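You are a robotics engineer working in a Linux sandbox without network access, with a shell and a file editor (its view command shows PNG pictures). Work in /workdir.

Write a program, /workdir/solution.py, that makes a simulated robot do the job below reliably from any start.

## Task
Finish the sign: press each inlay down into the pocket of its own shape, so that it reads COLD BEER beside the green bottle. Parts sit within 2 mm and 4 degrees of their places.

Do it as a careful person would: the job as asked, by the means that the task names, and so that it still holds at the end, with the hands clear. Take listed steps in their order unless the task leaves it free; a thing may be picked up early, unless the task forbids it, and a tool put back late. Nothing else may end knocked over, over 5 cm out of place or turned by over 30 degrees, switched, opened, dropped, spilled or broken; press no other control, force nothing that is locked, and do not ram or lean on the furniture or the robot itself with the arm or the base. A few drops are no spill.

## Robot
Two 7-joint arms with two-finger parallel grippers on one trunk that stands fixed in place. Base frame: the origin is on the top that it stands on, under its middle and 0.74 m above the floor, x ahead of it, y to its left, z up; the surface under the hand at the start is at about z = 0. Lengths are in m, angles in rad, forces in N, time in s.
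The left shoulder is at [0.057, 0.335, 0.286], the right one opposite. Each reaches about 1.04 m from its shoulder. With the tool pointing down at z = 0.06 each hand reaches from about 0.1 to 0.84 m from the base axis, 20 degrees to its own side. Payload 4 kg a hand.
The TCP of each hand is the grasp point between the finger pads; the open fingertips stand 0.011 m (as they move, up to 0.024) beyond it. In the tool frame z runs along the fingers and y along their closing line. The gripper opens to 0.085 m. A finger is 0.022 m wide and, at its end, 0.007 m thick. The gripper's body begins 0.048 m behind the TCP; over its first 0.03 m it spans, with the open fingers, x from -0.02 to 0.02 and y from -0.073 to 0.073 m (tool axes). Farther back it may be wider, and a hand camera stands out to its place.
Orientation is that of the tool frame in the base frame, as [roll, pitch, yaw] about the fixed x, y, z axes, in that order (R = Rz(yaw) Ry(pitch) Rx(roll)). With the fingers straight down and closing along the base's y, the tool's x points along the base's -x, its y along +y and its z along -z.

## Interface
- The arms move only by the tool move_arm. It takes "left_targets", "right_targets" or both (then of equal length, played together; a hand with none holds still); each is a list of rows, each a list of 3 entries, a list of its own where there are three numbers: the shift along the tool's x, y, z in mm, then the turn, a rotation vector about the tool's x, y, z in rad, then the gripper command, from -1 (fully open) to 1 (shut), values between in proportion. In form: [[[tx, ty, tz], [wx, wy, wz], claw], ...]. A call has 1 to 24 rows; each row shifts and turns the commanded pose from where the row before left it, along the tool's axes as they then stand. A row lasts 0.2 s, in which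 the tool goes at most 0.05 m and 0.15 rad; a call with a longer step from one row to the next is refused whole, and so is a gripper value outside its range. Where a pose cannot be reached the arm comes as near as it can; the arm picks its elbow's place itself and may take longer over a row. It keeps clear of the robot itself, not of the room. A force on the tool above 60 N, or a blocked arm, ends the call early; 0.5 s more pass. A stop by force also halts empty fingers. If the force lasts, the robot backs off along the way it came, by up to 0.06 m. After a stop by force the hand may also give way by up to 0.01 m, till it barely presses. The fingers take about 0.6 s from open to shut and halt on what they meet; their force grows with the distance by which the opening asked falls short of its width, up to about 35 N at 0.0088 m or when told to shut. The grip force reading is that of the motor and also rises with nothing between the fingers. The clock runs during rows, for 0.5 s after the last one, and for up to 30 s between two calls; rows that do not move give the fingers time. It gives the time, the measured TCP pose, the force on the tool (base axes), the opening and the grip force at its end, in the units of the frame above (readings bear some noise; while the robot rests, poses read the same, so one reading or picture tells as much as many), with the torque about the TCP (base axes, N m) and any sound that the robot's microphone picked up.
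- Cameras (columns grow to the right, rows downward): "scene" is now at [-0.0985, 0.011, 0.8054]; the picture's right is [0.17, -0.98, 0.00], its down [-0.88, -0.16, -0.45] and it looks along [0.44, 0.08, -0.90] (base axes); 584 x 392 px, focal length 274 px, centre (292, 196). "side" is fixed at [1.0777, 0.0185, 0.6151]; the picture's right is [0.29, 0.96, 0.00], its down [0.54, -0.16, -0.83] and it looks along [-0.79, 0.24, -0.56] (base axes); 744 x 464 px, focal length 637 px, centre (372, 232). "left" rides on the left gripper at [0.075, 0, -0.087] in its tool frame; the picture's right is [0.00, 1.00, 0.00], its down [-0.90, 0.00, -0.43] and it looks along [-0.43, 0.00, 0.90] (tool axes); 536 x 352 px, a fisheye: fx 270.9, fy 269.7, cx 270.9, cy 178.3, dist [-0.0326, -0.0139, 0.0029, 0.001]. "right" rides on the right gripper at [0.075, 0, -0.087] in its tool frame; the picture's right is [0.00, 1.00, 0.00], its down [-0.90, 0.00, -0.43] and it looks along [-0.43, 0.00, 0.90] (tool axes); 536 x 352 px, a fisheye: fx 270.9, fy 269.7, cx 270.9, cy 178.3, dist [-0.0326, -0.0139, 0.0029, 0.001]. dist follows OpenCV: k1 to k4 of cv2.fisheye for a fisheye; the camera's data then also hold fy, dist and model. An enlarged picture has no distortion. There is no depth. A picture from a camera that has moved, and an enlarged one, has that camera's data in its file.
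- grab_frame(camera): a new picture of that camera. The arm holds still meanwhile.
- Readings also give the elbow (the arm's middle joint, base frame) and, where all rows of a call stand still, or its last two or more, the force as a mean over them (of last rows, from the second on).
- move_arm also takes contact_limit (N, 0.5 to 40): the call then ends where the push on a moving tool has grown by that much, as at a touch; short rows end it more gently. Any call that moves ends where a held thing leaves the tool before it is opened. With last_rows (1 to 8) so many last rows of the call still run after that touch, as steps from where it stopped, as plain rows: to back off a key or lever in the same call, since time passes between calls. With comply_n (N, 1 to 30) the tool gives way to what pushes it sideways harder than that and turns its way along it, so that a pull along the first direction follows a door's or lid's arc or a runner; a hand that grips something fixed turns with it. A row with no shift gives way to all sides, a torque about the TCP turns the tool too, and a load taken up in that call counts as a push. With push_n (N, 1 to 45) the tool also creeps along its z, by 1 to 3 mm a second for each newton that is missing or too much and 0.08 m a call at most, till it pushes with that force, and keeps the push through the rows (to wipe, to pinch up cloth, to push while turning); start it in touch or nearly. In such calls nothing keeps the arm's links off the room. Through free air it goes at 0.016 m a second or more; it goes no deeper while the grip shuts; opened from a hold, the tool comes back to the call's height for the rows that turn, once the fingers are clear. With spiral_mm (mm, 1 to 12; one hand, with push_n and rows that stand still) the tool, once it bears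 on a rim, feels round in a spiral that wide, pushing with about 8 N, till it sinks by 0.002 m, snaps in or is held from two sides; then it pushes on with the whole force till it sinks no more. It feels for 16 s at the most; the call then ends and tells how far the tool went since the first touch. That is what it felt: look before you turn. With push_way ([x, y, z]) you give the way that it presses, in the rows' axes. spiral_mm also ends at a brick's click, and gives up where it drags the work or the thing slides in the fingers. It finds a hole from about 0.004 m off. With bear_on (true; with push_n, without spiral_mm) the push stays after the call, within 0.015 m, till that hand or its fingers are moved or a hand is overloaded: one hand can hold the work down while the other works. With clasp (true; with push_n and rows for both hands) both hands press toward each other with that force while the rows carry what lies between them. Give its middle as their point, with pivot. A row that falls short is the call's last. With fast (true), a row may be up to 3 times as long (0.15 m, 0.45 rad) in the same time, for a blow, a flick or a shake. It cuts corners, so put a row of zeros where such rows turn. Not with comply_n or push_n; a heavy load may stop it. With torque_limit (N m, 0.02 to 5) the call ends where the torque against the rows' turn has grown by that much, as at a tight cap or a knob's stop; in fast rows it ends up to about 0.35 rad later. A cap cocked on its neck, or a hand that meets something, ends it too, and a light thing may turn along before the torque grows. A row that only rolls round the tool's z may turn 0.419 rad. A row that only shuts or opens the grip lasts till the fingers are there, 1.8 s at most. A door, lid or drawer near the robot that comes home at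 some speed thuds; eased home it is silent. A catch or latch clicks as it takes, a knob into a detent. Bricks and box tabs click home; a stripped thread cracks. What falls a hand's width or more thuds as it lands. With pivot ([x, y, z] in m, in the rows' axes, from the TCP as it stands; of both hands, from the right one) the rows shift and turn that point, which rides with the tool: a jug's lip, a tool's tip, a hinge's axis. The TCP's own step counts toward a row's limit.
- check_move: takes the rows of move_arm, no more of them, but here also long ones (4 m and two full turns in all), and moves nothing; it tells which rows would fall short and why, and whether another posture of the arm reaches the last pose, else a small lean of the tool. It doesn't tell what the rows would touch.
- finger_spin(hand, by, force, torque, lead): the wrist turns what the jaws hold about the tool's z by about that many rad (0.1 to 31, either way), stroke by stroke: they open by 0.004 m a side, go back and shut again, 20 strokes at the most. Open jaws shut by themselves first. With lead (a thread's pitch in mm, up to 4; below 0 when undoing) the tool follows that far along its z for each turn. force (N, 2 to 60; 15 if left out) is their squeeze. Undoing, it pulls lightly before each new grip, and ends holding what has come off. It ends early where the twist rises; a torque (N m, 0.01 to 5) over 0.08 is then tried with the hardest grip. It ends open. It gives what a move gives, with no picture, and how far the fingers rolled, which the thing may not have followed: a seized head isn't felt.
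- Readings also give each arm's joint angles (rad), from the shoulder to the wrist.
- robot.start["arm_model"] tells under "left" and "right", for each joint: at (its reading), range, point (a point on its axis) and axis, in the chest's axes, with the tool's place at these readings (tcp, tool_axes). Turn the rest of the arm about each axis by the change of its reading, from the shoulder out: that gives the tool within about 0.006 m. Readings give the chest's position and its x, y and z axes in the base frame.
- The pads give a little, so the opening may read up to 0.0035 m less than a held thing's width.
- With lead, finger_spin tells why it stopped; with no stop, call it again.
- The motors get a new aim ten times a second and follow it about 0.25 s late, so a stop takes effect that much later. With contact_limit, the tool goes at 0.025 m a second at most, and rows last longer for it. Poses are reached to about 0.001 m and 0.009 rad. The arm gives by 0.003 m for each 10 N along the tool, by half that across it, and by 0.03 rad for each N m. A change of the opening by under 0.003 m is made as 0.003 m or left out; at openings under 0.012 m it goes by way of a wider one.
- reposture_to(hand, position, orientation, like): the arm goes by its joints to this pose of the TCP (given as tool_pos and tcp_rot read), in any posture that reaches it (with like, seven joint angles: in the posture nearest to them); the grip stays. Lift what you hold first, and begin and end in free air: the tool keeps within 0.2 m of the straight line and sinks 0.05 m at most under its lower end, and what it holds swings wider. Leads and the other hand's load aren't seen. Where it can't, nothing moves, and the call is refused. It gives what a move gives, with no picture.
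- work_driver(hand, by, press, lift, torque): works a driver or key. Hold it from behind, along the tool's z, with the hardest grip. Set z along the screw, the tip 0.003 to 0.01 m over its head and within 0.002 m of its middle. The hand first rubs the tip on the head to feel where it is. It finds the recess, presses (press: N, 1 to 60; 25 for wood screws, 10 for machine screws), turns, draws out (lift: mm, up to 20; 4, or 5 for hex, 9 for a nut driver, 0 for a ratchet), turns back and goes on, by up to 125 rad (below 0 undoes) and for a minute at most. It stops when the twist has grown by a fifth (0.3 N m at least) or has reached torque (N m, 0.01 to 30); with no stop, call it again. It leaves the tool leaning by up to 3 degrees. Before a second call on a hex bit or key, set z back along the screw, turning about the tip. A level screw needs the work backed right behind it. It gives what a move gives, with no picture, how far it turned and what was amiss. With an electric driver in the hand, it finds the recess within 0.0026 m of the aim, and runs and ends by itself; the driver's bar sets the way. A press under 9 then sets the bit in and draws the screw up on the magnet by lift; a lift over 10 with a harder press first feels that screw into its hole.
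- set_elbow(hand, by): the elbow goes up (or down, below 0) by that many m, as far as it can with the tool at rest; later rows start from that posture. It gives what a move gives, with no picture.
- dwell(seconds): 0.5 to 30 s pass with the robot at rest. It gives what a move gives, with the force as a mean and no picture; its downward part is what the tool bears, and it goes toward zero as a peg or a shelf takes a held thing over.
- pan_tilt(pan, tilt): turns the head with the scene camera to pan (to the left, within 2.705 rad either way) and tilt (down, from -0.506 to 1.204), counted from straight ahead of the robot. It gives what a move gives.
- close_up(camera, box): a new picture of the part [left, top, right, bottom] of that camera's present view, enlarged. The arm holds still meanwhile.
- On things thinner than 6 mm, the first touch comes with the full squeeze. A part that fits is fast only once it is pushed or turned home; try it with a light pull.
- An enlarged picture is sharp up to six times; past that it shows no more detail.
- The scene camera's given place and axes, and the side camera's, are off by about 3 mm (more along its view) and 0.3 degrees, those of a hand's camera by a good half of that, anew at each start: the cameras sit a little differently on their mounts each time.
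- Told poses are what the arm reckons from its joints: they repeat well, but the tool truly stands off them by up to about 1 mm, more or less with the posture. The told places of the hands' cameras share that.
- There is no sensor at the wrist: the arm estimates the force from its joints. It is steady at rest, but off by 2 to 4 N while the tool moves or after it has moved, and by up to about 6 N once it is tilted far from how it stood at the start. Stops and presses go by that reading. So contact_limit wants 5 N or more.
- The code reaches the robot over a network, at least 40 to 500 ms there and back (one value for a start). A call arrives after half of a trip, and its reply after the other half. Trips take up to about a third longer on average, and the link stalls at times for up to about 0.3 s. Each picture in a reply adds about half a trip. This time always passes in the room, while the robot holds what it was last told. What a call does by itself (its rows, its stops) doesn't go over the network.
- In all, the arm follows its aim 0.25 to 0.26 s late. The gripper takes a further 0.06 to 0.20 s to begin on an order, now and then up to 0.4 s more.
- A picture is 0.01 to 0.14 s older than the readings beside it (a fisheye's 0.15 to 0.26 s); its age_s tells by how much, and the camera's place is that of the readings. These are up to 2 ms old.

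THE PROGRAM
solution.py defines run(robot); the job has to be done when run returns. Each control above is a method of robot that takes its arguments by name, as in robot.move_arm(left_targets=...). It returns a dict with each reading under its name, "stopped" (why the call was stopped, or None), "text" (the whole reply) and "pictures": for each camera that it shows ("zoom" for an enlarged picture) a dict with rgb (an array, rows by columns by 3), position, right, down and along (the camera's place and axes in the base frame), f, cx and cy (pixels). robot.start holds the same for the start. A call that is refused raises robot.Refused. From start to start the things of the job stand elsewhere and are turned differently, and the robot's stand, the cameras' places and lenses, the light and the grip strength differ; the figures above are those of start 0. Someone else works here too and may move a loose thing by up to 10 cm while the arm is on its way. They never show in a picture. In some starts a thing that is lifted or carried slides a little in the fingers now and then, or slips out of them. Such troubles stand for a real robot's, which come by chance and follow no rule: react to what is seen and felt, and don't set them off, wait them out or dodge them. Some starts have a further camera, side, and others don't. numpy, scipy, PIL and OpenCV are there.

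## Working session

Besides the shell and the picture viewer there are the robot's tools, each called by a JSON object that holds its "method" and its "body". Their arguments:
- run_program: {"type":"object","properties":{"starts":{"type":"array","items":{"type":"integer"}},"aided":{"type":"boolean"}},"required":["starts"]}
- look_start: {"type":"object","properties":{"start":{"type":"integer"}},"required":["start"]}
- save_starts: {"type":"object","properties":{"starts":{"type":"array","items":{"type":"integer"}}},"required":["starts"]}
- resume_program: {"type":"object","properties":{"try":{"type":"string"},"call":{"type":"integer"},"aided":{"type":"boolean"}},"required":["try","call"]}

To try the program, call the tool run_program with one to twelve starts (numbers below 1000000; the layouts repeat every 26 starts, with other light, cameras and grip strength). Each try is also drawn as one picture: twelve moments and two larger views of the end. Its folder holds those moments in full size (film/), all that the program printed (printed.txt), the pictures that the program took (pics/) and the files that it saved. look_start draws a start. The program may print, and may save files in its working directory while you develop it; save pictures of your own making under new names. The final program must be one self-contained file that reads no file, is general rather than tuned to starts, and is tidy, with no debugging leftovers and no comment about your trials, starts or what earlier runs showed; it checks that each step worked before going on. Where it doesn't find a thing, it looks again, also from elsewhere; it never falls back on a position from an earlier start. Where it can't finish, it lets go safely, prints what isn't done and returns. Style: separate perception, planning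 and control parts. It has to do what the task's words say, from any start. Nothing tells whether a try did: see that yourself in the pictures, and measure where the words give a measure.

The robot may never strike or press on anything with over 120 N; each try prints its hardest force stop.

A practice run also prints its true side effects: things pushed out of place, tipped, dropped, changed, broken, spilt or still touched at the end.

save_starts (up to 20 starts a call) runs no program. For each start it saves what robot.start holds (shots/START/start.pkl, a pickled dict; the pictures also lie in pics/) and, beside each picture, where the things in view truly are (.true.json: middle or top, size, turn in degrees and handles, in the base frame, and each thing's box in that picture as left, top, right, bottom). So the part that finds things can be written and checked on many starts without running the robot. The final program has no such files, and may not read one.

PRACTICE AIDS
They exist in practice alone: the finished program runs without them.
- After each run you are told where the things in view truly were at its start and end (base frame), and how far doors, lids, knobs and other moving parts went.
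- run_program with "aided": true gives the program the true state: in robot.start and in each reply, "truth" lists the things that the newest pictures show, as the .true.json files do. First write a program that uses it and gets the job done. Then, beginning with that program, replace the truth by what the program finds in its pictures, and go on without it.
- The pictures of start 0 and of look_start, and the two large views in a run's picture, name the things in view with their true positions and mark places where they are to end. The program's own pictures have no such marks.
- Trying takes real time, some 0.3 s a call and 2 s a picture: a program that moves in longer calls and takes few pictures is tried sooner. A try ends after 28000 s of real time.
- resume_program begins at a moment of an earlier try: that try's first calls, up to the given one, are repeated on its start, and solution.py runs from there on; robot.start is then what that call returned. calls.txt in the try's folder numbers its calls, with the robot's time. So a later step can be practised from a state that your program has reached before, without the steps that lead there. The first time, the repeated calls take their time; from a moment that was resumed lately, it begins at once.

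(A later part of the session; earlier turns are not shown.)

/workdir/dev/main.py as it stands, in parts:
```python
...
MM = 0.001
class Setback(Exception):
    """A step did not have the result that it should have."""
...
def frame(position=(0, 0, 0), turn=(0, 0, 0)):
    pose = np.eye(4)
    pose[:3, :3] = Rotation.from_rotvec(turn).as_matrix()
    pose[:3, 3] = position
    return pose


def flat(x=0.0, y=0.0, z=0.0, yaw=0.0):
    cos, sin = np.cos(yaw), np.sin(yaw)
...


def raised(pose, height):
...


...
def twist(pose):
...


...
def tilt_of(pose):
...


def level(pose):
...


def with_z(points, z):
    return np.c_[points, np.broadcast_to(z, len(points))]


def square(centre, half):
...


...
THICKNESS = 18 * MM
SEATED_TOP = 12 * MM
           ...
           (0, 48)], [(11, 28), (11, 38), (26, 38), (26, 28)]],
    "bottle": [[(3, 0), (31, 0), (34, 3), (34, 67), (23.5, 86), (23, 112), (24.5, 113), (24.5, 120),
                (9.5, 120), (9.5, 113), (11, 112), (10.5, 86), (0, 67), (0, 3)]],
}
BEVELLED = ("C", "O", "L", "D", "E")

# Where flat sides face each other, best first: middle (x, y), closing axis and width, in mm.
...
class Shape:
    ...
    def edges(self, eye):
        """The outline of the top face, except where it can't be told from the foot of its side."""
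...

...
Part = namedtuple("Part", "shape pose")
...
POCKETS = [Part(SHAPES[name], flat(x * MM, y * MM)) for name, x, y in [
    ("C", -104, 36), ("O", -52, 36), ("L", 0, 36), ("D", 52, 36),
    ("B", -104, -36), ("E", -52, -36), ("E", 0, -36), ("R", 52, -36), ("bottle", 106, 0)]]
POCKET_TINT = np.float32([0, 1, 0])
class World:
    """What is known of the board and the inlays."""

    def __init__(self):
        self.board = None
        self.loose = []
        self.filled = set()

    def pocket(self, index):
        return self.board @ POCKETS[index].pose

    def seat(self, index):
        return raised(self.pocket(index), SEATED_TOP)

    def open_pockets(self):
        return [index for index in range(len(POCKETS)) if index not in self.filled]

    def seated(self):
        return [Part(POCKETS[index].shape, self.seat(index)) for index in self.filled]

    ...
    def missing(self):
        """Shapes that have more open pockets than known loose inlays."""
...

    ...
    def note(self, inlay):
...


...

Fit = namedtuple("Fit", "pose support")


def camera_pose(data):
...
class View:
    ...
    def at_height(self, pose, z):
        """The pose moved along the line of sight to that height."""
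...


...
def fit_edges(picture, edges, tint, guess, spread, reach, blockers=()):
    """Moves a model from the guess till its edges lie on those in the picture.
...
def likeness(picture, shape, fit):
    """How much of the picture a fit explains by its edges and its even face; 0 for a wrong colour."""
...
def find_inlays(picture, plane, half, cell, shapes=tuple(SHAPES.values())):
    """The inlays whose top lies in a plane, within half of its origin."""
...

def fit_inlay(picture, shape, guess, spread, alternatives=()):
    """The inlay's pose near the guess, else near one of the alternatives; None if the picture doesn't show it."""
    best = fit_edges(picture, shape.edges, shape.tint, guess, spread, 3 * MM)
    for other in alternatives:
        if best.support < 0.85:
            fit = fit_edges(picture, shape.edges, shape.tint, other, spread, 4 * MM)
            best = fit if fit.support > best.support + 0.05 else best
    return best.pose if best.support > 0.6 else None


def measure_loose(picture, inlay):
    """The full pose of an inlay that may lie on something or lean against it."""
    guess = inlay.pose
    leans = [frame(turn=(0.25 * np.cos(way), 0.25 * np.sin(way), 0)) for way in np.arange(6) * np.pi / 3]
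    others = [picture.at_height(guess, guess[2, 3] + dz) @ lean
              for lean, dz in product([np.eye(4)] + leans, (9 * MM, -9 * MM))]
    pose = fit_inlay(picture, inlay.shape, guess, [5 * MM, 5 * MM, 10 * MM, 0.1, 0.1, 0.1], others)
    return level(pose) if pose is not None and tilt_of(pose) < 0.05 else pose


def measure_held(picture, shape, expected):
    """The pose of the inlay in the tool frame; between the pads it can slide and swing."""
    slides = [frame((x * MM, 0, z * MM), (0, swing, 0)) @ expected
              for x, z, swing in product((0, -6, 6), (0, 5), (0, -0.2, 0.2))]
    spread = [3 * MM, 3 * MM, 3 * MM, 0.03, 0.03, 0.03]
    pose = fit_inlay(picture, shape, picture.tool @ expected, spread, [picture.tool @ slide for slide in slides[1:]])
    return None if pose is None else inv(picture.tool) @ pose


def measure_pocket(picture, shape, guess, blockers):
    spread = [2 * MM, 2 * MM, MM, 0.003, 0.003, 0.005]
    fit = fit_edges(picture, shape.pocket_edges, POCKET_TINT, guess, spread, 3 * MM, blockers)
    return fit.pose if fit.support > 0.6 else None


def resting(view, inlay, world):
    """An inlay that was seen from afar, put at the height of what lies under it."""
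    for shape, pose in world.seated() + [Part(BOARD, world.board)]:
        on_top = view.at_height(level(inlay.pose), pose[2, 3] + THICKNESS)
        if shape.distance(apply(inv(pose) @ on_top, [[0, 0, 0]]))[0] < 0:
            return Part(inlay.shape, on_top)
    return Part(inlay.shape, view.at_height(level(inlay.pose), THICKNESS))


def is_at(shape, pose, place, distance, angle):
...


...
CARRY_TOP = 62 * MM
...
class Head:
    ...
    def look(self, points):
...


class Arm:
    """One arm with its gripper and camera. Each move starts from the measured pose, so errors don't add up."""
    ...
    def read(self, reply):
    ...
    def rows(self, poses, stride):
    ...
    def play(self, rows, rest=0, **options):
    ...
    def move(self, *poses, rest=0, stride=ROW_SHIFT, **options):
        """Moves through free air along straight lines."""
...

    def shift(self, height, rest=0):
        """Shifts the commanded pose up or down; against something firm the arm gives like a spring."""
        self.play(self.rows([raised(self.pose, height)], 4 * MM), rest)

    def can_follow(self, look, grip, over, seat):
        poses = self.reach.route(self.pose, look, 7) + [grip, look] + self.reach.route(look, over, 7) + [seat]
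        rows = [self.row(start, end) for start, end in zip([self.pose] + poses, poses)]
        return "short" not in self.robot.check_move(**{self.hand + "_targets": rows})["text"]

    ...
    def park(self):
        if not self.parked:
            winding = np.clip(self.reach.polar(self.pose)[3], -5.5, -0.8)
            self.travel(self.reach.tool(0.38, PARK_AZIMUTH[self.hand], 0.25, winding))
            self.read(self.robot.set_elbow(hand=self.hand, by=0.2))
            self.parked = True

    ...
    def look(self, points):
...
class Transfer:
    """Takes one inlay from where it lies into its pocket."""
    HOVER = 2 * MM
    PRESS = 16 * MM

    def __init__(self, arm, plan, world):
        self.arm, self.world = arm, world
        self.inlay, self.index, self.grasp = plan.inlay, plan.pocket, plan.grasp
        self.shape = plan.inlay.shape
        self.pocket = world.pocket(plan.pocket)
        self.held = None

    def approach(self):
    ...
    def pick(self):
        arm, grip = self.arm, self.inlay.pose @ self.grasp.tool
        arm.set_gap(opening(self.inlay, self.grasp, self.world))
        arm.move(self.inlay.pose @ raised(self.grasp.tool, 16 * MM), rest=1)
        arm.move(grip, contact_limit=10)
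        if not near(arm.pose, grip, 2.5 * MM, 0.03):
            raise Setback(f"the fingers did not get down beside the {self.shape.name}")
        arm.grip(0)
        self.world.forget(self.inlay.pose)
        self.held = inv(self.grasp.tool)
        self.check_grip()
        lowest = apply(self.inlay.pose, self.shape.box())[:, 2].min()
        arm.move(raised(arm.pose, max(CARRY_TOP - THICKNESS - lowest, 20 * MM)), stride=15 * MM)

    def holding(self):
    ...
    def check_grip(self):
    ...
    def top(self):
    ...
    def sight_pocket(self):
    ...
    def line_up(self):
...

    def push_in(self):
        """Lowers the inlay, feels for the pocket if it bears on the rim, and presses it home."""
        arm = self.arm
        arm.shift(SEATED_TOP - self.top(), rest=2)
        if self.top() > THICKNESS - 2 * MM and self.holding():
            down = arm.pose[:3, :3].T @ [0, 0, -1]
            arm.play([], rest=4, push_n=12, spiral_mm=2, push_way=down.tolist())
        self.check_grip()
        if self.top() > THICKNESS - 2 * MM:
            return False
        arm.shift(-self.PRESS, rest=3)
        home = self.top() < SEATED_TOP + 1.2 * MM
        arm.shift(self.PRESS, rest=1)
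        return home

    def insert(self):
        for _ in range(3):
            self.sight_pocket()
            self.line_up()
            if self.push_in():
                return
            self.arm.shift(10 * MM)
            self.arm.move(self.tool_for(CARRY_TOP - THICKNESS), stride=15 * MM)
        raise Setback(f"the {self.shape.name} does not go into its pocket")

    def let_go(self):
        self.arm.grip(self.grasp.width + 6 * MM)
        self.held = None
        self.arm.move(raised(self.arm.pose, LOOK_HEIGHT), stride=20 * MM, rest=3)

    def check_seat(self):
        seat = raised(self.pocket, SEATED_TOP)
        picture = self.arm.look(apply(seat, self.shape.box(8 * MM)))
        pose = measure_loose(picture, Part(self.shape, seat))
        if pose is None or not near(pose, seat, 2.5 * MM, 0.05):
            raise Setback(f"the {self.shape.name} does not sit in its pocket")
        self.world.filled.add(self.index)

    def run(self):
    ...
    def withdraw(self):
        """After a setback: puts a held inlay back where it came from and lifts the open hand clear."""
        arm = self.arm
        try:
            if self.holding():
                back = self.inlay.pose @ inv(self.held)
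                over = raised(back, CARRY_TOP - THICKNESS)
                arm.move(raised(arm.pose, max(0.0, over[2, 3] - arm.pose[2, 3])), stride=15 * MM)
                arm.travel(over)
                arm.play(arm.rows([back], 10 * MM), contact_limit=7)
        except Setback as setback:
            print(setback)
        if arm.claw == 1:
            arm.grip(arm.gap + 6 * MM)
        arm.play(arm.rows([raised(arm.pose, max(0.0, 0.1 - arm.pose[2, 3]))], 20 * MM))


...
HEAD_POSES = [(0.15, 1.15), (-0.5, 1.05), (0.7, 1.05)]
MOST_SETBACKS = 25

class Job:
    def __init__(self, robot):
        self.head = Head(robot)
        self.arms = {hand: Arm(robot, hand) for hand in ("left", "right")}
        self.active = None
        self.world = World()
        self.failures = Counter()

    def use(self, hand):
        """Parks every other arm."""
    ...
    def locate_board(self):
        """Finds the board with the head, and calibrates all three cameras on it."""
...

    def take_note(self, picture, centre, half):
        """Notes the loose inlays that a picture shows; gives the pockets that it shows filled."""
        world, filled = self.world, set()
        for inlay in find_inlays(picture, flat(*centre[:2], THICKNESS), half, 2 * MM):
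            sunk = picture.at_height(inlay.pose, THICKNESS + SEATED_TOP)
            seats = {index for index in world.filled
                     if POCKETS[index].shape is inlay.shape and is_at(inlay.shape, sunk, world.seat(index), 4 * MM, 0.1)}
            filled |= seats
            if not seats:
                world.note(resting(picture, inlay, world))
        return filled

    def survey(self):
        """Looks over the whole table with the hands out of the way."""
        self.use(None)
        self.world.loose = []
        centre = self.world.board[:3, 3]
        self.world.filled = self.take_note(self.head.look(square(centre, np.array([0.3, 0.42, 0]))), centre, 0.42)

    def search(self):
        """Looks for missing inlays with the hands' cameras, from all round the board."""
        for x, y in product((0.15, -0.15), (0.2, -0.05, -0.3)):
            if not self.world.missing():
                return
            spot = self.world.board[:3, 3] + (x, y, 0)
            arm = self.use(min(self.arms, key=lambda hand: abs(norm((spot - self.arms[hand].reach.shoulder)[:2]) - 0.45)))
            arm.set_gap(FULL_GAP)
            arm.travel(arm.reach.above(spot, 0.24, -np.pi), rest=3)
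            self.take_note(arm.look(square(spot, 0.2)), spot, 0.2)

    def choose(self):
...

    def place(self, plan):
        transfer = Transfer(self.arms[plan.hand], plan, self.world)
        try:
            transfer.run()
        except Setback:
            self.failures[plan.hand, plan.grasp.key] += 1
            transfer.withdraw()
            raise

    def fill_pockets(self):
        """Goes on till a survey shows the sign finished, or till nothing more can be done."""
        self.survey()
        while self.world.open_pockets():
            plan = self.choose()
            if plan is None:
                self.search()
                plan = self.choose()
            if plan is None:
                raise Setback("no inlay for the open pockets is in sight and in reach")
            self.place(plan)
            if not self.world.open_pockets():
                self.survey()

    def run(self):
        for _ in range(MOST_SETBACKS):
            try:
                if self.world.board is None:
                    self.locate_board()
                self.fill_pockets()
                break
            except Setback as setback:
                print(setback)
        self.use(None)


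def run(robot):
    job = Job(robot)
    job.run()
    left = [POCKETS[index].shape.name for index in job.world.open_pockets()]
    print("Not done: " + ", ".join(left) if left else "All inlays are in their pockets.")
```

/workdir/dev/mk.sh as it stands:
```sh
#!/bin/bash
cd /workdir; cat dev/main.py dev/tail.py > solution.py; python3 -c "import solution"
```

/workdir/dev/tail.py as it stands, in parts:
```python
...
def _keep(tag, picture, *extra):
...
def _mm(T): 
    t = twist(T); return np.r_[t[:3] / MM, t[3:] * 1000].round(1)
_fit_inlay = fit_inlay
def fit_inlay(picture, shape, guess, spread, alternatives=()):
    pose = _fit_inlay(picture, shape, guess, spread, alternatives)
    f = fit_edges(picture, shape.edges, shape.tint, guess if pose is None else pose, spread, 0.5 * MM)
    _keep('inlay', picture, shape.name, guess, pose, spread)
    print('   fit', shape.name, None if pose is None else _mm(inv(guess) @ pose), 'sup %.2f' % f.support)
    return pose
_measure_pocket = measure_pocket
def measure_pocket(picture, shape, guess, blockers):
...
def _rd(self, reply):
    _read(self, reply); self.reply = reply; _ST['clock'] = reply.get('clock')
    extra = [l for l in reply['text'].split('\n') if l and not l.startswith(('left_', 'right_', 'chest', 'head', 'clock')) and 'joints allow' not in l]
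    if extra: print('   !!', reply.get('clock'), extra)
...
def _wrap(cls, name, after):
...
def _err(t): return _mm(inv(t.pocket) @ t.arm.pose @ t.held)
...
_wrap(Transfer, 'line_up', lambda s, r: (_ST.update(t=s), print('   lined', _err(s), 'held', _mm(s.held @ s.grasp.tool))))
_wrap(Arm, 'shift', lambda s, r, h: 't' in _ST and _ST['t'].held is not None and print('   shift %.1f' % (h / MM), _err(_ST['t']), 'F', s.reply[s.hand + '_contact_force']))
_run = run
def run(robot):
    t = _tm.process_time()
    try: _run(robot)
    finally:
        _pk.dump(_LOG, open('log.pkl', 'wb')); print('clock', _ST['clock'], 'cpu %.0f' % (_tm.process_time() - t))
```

```bash
cd /workdir; python3 - <<'EOF'
s=open('dev/main.py').read()
def rep(old,new,count=1):
    global s
    assert s.count(old)>=1,old
    s=s.replace(old,new) if count==0 else s.replace(old,new,count)
def between(a,b,new):
    global s
    i=s.index(a); j=s.index(b,i)
    s=s[:i]+new+s[j:]
between('    "bottle": [[(3, 0)','}\nBEVELLED','''    "bottle": [[(3, 0), (31, 0), (34, 3), (34, 66), (24, 86), (23, 110), (24.5, 113), (24.5, 120),
                (9.5, 120), (9.5, 113), (11, 110), (10, 86), (0, 66), (0, 3)]],
''')
between('def fit_inlay(','def measure_loose','''def fit_inlay(picture, edges, tint, guesses):
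    """The pose that the picture bears out best, or None; guesses are (pose, spread), the likeliest first."""
    best = Fit(None, 0.55)
    for guess, spread in guesses:
        if best.support < 0.85:
            fit = fit_edges(picture, edges, tint, guess, spread, 3 * MM)
            best = fit if fit.support > best.support + 0.05 else best
    return best.pose


''')
between('def measure_loose','def resting','''def measure_loose(picture, inlay):
    """The full pose of an inlay that may lie on something or lean against it."""
    spread = [5 * MM, 5 * MM, 10 * MM, 0.1, 0.1, 0.1]
    guesses = [(picture.at_height(inlay.pose, inlay.pose[2, 3] + dz) @ lean, spread)
               for lean, dz in product(leans(0.25), (0, 9 * MM, -9 * MM))]
    pose = fit_inlay(picture, inlay.shape.edges, inlay.shape.tint, guesses)
    return level(pose) if pose is not None and tilt_of(pose) < 0.05 else pose


def measure_held(picture, shape, expected):
    """The pose of the inlay in the tool frame; between the pads it can only slide and swing."""
    closing = abs(expected[1, :3])
    snug = np.r_[1.5 * MM - 0.8 * MM * closing, 0.004 + 0.02 * closing]
    slid = np.r_[4 * MM - 3 * MM * closing, 0.01 + 0.1 * closing]
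    guesses = [(picture.tool @ expected, snug)]
    guesses += [(picture.tool @ frame((x * MM, 0, z * MM), (0, swing, 0)) @ expected, slid)
                for swing, x, z in product((0, -0.2, 0.2), (0, -5, 5), (0, 5))]
    pose = fit_inlay(picture, shape.edges_and_foot, shape.tint, guesses)
    return None if pose is None else inv(picture.tool) @ pose


def measure_pocket(picture, shape, guess, blockers):
    spread = [3 * MM, 3 * MM, MM, 0.003, 0.003, 0.005]
    fit = fit_edges(picture, shape.pocket_edges, POCKET_TINT, guess, spread, 5 * MM, blockers)
    return fit.pose if fit.support > 0.6 else None


''')
rep('''def with_z(points, z):''','''def leans(*angles):
    """No turn, and then a lean by each angle toward eight sides."""
    ways = np.arange(8) * np.pi / 4
    return [np.eye(4)] + [frame(turn=(angle * np.cos(way), angle * np.sin(way), 0)) for angle in angles for way in ways]


def with_z(points, z):''')
rep('''            self.read(self.robot.set_elbow(hand=self.hand, by=0.2))
''','')
between('    def shift(self','    def can_follow','''    def lift(self, height):
        self.play(self.rows([raised(self.pose, max(0.0, height))], 15 * MM))

    def press(self, force):
        """Goes down till it pushes with that force."""
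        self.play(self.rows([raised(self.pose, -40 * MM)], 2 * MM), contact_limit=force)

''')
rep('''    PRESS = 16 * MM
''','''    TOUCH, PRESS = 10, 20
''')
rep('''        self.held = inv(self.grasp.tool)
''','''        kept = twist(inv(arm.pose) @ grip) * [1, 0, 1, 0, 1, 0]
        self.held = frame(kept[:3], kept[3:]) @ inv(self.grasp.tool)
''')
between('    def push_in(self):','    def let_go','''    def push_in(self):
        """Lowers the inlay, feels for the pocket if it bears on the rim, and presses it home."""
        arm = self.arm
        arm.press(self.TOUCH)
        self.check_grip()
        if self.top() > SEATED_TOP + 2 * MM:
            down = arm.pose[:3, :3].T @ [0, 0, -1]
            arm.play([], rest=4, push_n=self.TOUCH, spiral_mm=2.5, push_way=down.tolist())
            self.check_grip()
        if self.top() > SEATED_TOP + 3 * MM:
            return False
        arm.press(self.PRESS)
        return self.top() < SEATED_TOP + 1.5 * MM

    def insert(self):
        for _ in range(3):
            self.sight_pocket()
            self.line_up()
            if self.push_in():
                return
            self.arm.lift(CARRY_TOP - THICKNESS - self.top())
        raise Setback(f"the {self.shape.name} does not go into its pocket")

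''')
rep('''                arm.move(raised(arm.pose, max(0.0, over[2, 3] - arm.pose[2, 3])), stride=15 * MM)
''','''                arm.lift(over[2, 3] - arm.pose[2, 3])
''')
rep('''        arm.play(arm.rows([raised(arm.pose, max(0.0, 0.1 - arm.pose[2, 3]))], 20 * MM))
''','''        arm.lift(0.1 - arm.pose[2, 3])
''')
open('dev/main.py','w').write(s)

s=open('dev/tail.py').read()
between('_fit_inlay = fit_inlay','_measure_pocket','''_fit_inlay = fit_inlay
def fit_inlay(picture, edges, tint, guesses):
    pose = _fit_inlay(picture, edges, tint, guesses); guess, spread = guesses[0]; shape = edges.__self__
    f = fit_edges(picture, edges, tint, guess if pose is None else pose, spread, 0.5 * MM)
    _keep('inlay', picture, shape.name, guess, pose, spread)
    print('   fit', shape.name, None if pose is None else _mm(inv(guess) @ pose), 'sup %.2f' % f.support, '#%d' % (len(_LOG) - 1))
    return pose
''')
between("_wrap(Arm, 'shift'","_run = run","""_wrap(Arm, 'press', lambda s, r, h: 't' in _ST and _ST['t'].held is not None and print('   press', h, _err(_ST['t']), 'F', s.reply[s.hand + '_contact_force'], 'gap', s.gap))
_cm = Arm.can_follow
""")
rep("and 'joints allow' not in l]","and 'joints allow' not in l and 'as much as was asked' not in l]")
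rep("""'sup %.2f' % f.support)
    return pose
_find""","""'sup %.2f' % f.support, '#%d' % (len(_LOG) - 1))
    return pose
_find""")
rep("""    t = _tm.process_time()
""","""    t = _tm.process_time()
    check = robot.check_move
    def loud(**k):
        r = check(**k)
        if 'short' in r['text']: print('   check:', r['text'][:300].replace('\\n', ' | '))
        return r
    try: robot.check_move = loud
    except Exception as e: print(e)
""")
open('dev/tail.py','w').write(s)
EOF
grep -n "def run" -A14 dev/tail.py; dev/mk.sh
```

```text
54:def run(robot):
55-    t = _tm.process_time()
56-    check = robot.check_move
57-    def loud(**k):
58-        r = check(**k)
59-        if 'short' in r['text']: print('   check:', r['text'][:300].replace('\n', ' | '))
60-        return r
61-    try: robot.check_move = loud
62-    except Exception as e: print(e)
63-    try: _run(robot)
64-    finally:
65-        _pk.dump(_LOG, open('log.pkl', 'wb')); print('clock', _ST['clock'], 'cpu %.0f' % (_tm.process_time() - t))
```

```bash
cd /workdir; python3 - <<'EOF'
s=open('dev/main.py').read()
def rep(old,new,count=1):
    global s
    assert s.count(old)>=1,old
    s=s.replace(old,new) if count==0 else s.replace(old,new,count)
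def between(a,b,new):
    global s
    i=s.index(a); j=s.index(b,i) if b else len(s)
    s=s[:i]+new+s[j:]
rep('''    """What is known of the board and the inlays."""

    def __init__(self):
        self.board = None
        self.loose = []
        self.filled = set()
''','''    """What is known of the board and the inlays.

    A pocket is pressed once an inlay was put into it, and filled while that inlay is seen to be there.
    """

    def __init__(self):
        self.board = None
        self.loose = []
        self.pressed, self.filled = set(), set()
        self.mishaps = []
''')
rep('''def measure_held(''','''def find_leaning(picture, place, half, shape, known):
    """The pose of an inlay near the place that need not lie flat and is none of the known ones, or None."""
    def is_new(pose):
        return all(norm(picture.at_height(pose, other[2, 3])[:2, 3] - other[:2, 3]) > 12 * MM for _, other in known)

    guesses = [picture.at_height(inlay.pose, place[2, 3])
               for lean in leans(0.3, 0.6) for inlay in find_inlays(picture, place @ lean, half, 2 * MM, [shape])]
    fits = [fit_edges(picture, shape.edges, shape.tint, guess, LOOSE_SPREAD, 3 * MM) for guess in guesses]
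    fits = [fit for fit in fits if fit.support > 0.7 and is_new(fit.pose)]
    return max(fits, key=lambda fit: likeness(picture, shape, fit)).pose if fits else None


def measure_held(''')
rep('''    spread = [5 * MM, 5 * MM, 10 * MM, 0.1, 0.1, 0.1]
    guesses = [(picture.at_height(inlay.pose, inlay.pose[2, 3] + dz) @ lean, spread)''','''    guesses = [(picture.at_height(inlay.pose, inlay.pose[2, 3] + dz) @ lean, LOOSE_SPREAD)''')
rep('''Fit = namedtuple("Fit", "pose support")
''','''Fit = namedtuple("Fit", "pose support")
LOOSE_SPREAD = [5 * MM, 5 * MM, 10 * MM, 0.1, 0.1, 0.1]
''')
rep('''        self.world.filled.add(self.index)
''','''        self.world.pressed.add(self.index)
        self.world.filled.add(self.index)
''')
between('    def take_note(self','    def search(self','''    def take_note(self, picture, centre, half):
        """Notes the seated and the loose inlays that a picture shows."""
        world, loose = self.world, []
        for inlay in find_inlays(picture, flat(*centre[:2], THICKNESS), half, 2 * MM):
            sunk = picture.at_height(inlay.pose, THICKNESS + SEATED_TOP)
            seats = {index for index in world.pressed
                     if POCKETS[index].shape is inlay.shape and is_at(inlay.shape, sunk, world.seat(index), 4 * MM, 0.1)}
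            world.filled |= seats
            loose += [] if seats else [inlay]
        for inlay in loose:
            world.note(resting(picture, inlay, world))

    def survey(self):
        """Looks over the whole table with the hands out of the way, and closer where an inlay was lost."""
        self.use(None)
        world, centre = self.world, self.world.board[:3, 3]
        world.loose, world.filled = [], set()
        self.take_note(self.head.look(square(centre, np.array([0.3, 0.42, 0]))), centre, 0.42)
        for shape, spot in reversed(world.mishaps):
            if shape in world.missing():
                place = flat(*spot[:2], 36 * MM)
                picture = self.head.look(square(place[:3, 3], np.array([0.1, 0.1, 0])))
                pose = find_leaning(picture, place, 0.09, shape, world.loose + world.seated())
                if pose is not None:
                    world.note(Part(shape, pose))

''')
between('    def place(self, plan):',None,'''    def place(self, plan):
        transfer = Transfer(self.arms[plan.hand], plan, self.world)
        try:
            transfer.run()
        except self.troubles:
            self.failures[plan.hand, plan.grasp.key] += 1
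            transfer.withdraw()
            raise

    def work_round(self):
        """Places all inlays that can be found; False if there was none to place."""
        if self.world.board is None:
            self.locate_board()
        self.survey()
        if not self.world.open_pockets():
            return False
        plan = self.choose() or self.search() or self.choose()
        if plan is None:
            return False
        while plan is not None:
            self.place(plan)
            plan = self.choose()
        return True

    def run(self):
        for _ in range(MOST_ROUNDS):
            try:
                if not self.work_round():
                    break
            except self.troubles as trouble:
                print(trouble)
        for arm in self.arms.values():
            try:
                arm.park()
            except self.troubles as trouble:
                print(trouble)


def run(robot):
    job = Job(robot)
    job.run()
    left = [POCKETS[index].shape.name for index in job.world.open_pockets()]
    print("Not done: " + ", ".join(left) if left else "All inlays are in their pockets.")
''')
rep('MOST_SETBACKS = 25','MOST_ROUNDS = 25')
rep('''        self.failures = Counter()
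''','''        self.failures = Counter()
        self.troubles = (Setback, robot.Refused)
''')
rep('''        arm = self.arm
        try:
            if self.holding():''','''        arm = self.arm
        self.world.mishaps.append((self.shape, (arm.pose @ inv(self.grasp.tool))[:3, 3]))
        try:
            if self.holding():''')
open('dev/main.py','w').write(s)
EOF
dev/mk.sh; python3 dev/t6.py 2>&1 | tail -15 | cut -c1-200
```

```text
1 9 9 2.5 0.5 Cl0/0.0/11 Ol0/0.0/11 El0/0.0/11 El0/0.0/11 Rl0/0.0/11 br0/0.0/11 Dr0/0.0/8 Br0/0.0/11 Ll1/0.0/11
2 9 9 2.6 0.6 Cl0/0.0/11 Ol0/0.0/11 Ll0/0.0/11 El0/0.0/11 El0/0.0/11 Rl0/0.0/11 Bl0/0.0/6 br0/0.0/9 Dr0/0.0/11
3 9 9 2.3 0.6 Cl0/0.0/11 Ol0/0.0/9 Ll0/0.0/11 Bl0/0.0/11 El0/0.0/11 El0/0.0/11 Rl0/0.0/11 Dr0/0.0/11 br0/0.0/11
4 9 9 2.4 0.5 Ol0/0.0/10 Ll0/0.0/11 Bl0/0.0/11 El0/0.0/11 El0/0.0/11 Rl0/0.0/11 Cl0/0.0/11 Dr0/0.0/11 br0/0.0/11
5 9 8 2.3 0.6 Cl0/0.0/11 Ol0/0.0/11 Ll0/0.0/11 Bl0/0.0/11 El0/0.0/11 El0/0.0/11 Dr0/0.0/11 br0/0.0/11 Rr1/0.0/11
6 9 9 2.3 0.6 Cl0/0.0/11 Ol0/0.0/11 Ll0/0.0/11 Bl0/0.0/11 El0/0.0/11 El0/0.0/11 Rl0/0.0/11 Dr0/0.0/11 br0/0.0/11
7 9 9 2.6 0.5 Cl0/0.0/11 Ll0/0.0/11 Bl0/0.0/11 El0/0.0/11 El0/0.0/11 Rl0/0.0/11 Ol0/0.0/11 Dr0/0.0/11 br0/0.0/11
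8 9 9 2.6 0.6 Cl0/0.0/11 Ol0/0.0/11 Ll0/0.0/11 Bl0/0.0/11 El0/0.0/11 El0/0.0/11 Rl0/0.0/11 Dr0/0.0/11 br0/0.0/11
9 9 9 2.6 0.6 Cl0/0.0/11 Ol0/0.0/11 Ll0/0.0/11 Bl0/0.0/11 El0/0.0/11 El0/0.0/11 Rl0/0.0/11 br0/0.0/11 Dr0/0.0/11
10 9 9 2.4 0.6 Cl0/0.0/11 Ol0/0.0/11 Ll0/0.0/11 El0/0.0/11 El0/0.0/11 Rl0/0.0/11 Bl0/0.0/11 Dr0/0.0/11 br0/0.0/11
11 9 9 2.3 0.6 Cl0/0.0/11 Ol0/0.0/11 Ll0/0.0/11 Bl0/0.0/11 El0/0.0/11 El0/0.0/11 Rl0/0.0/11 Dr0/0.0/11 br0/0.0/11
12 9 9 2.3 0.5 Cl0/0.0/11 Ol0/0.0/11 Ll0/0.0/11 El0/0.0/11 El0/0.0/11 Rl0/0.0/11 Dr0/0.0/11 br1/0.0/11 Br0/0.0/11
```

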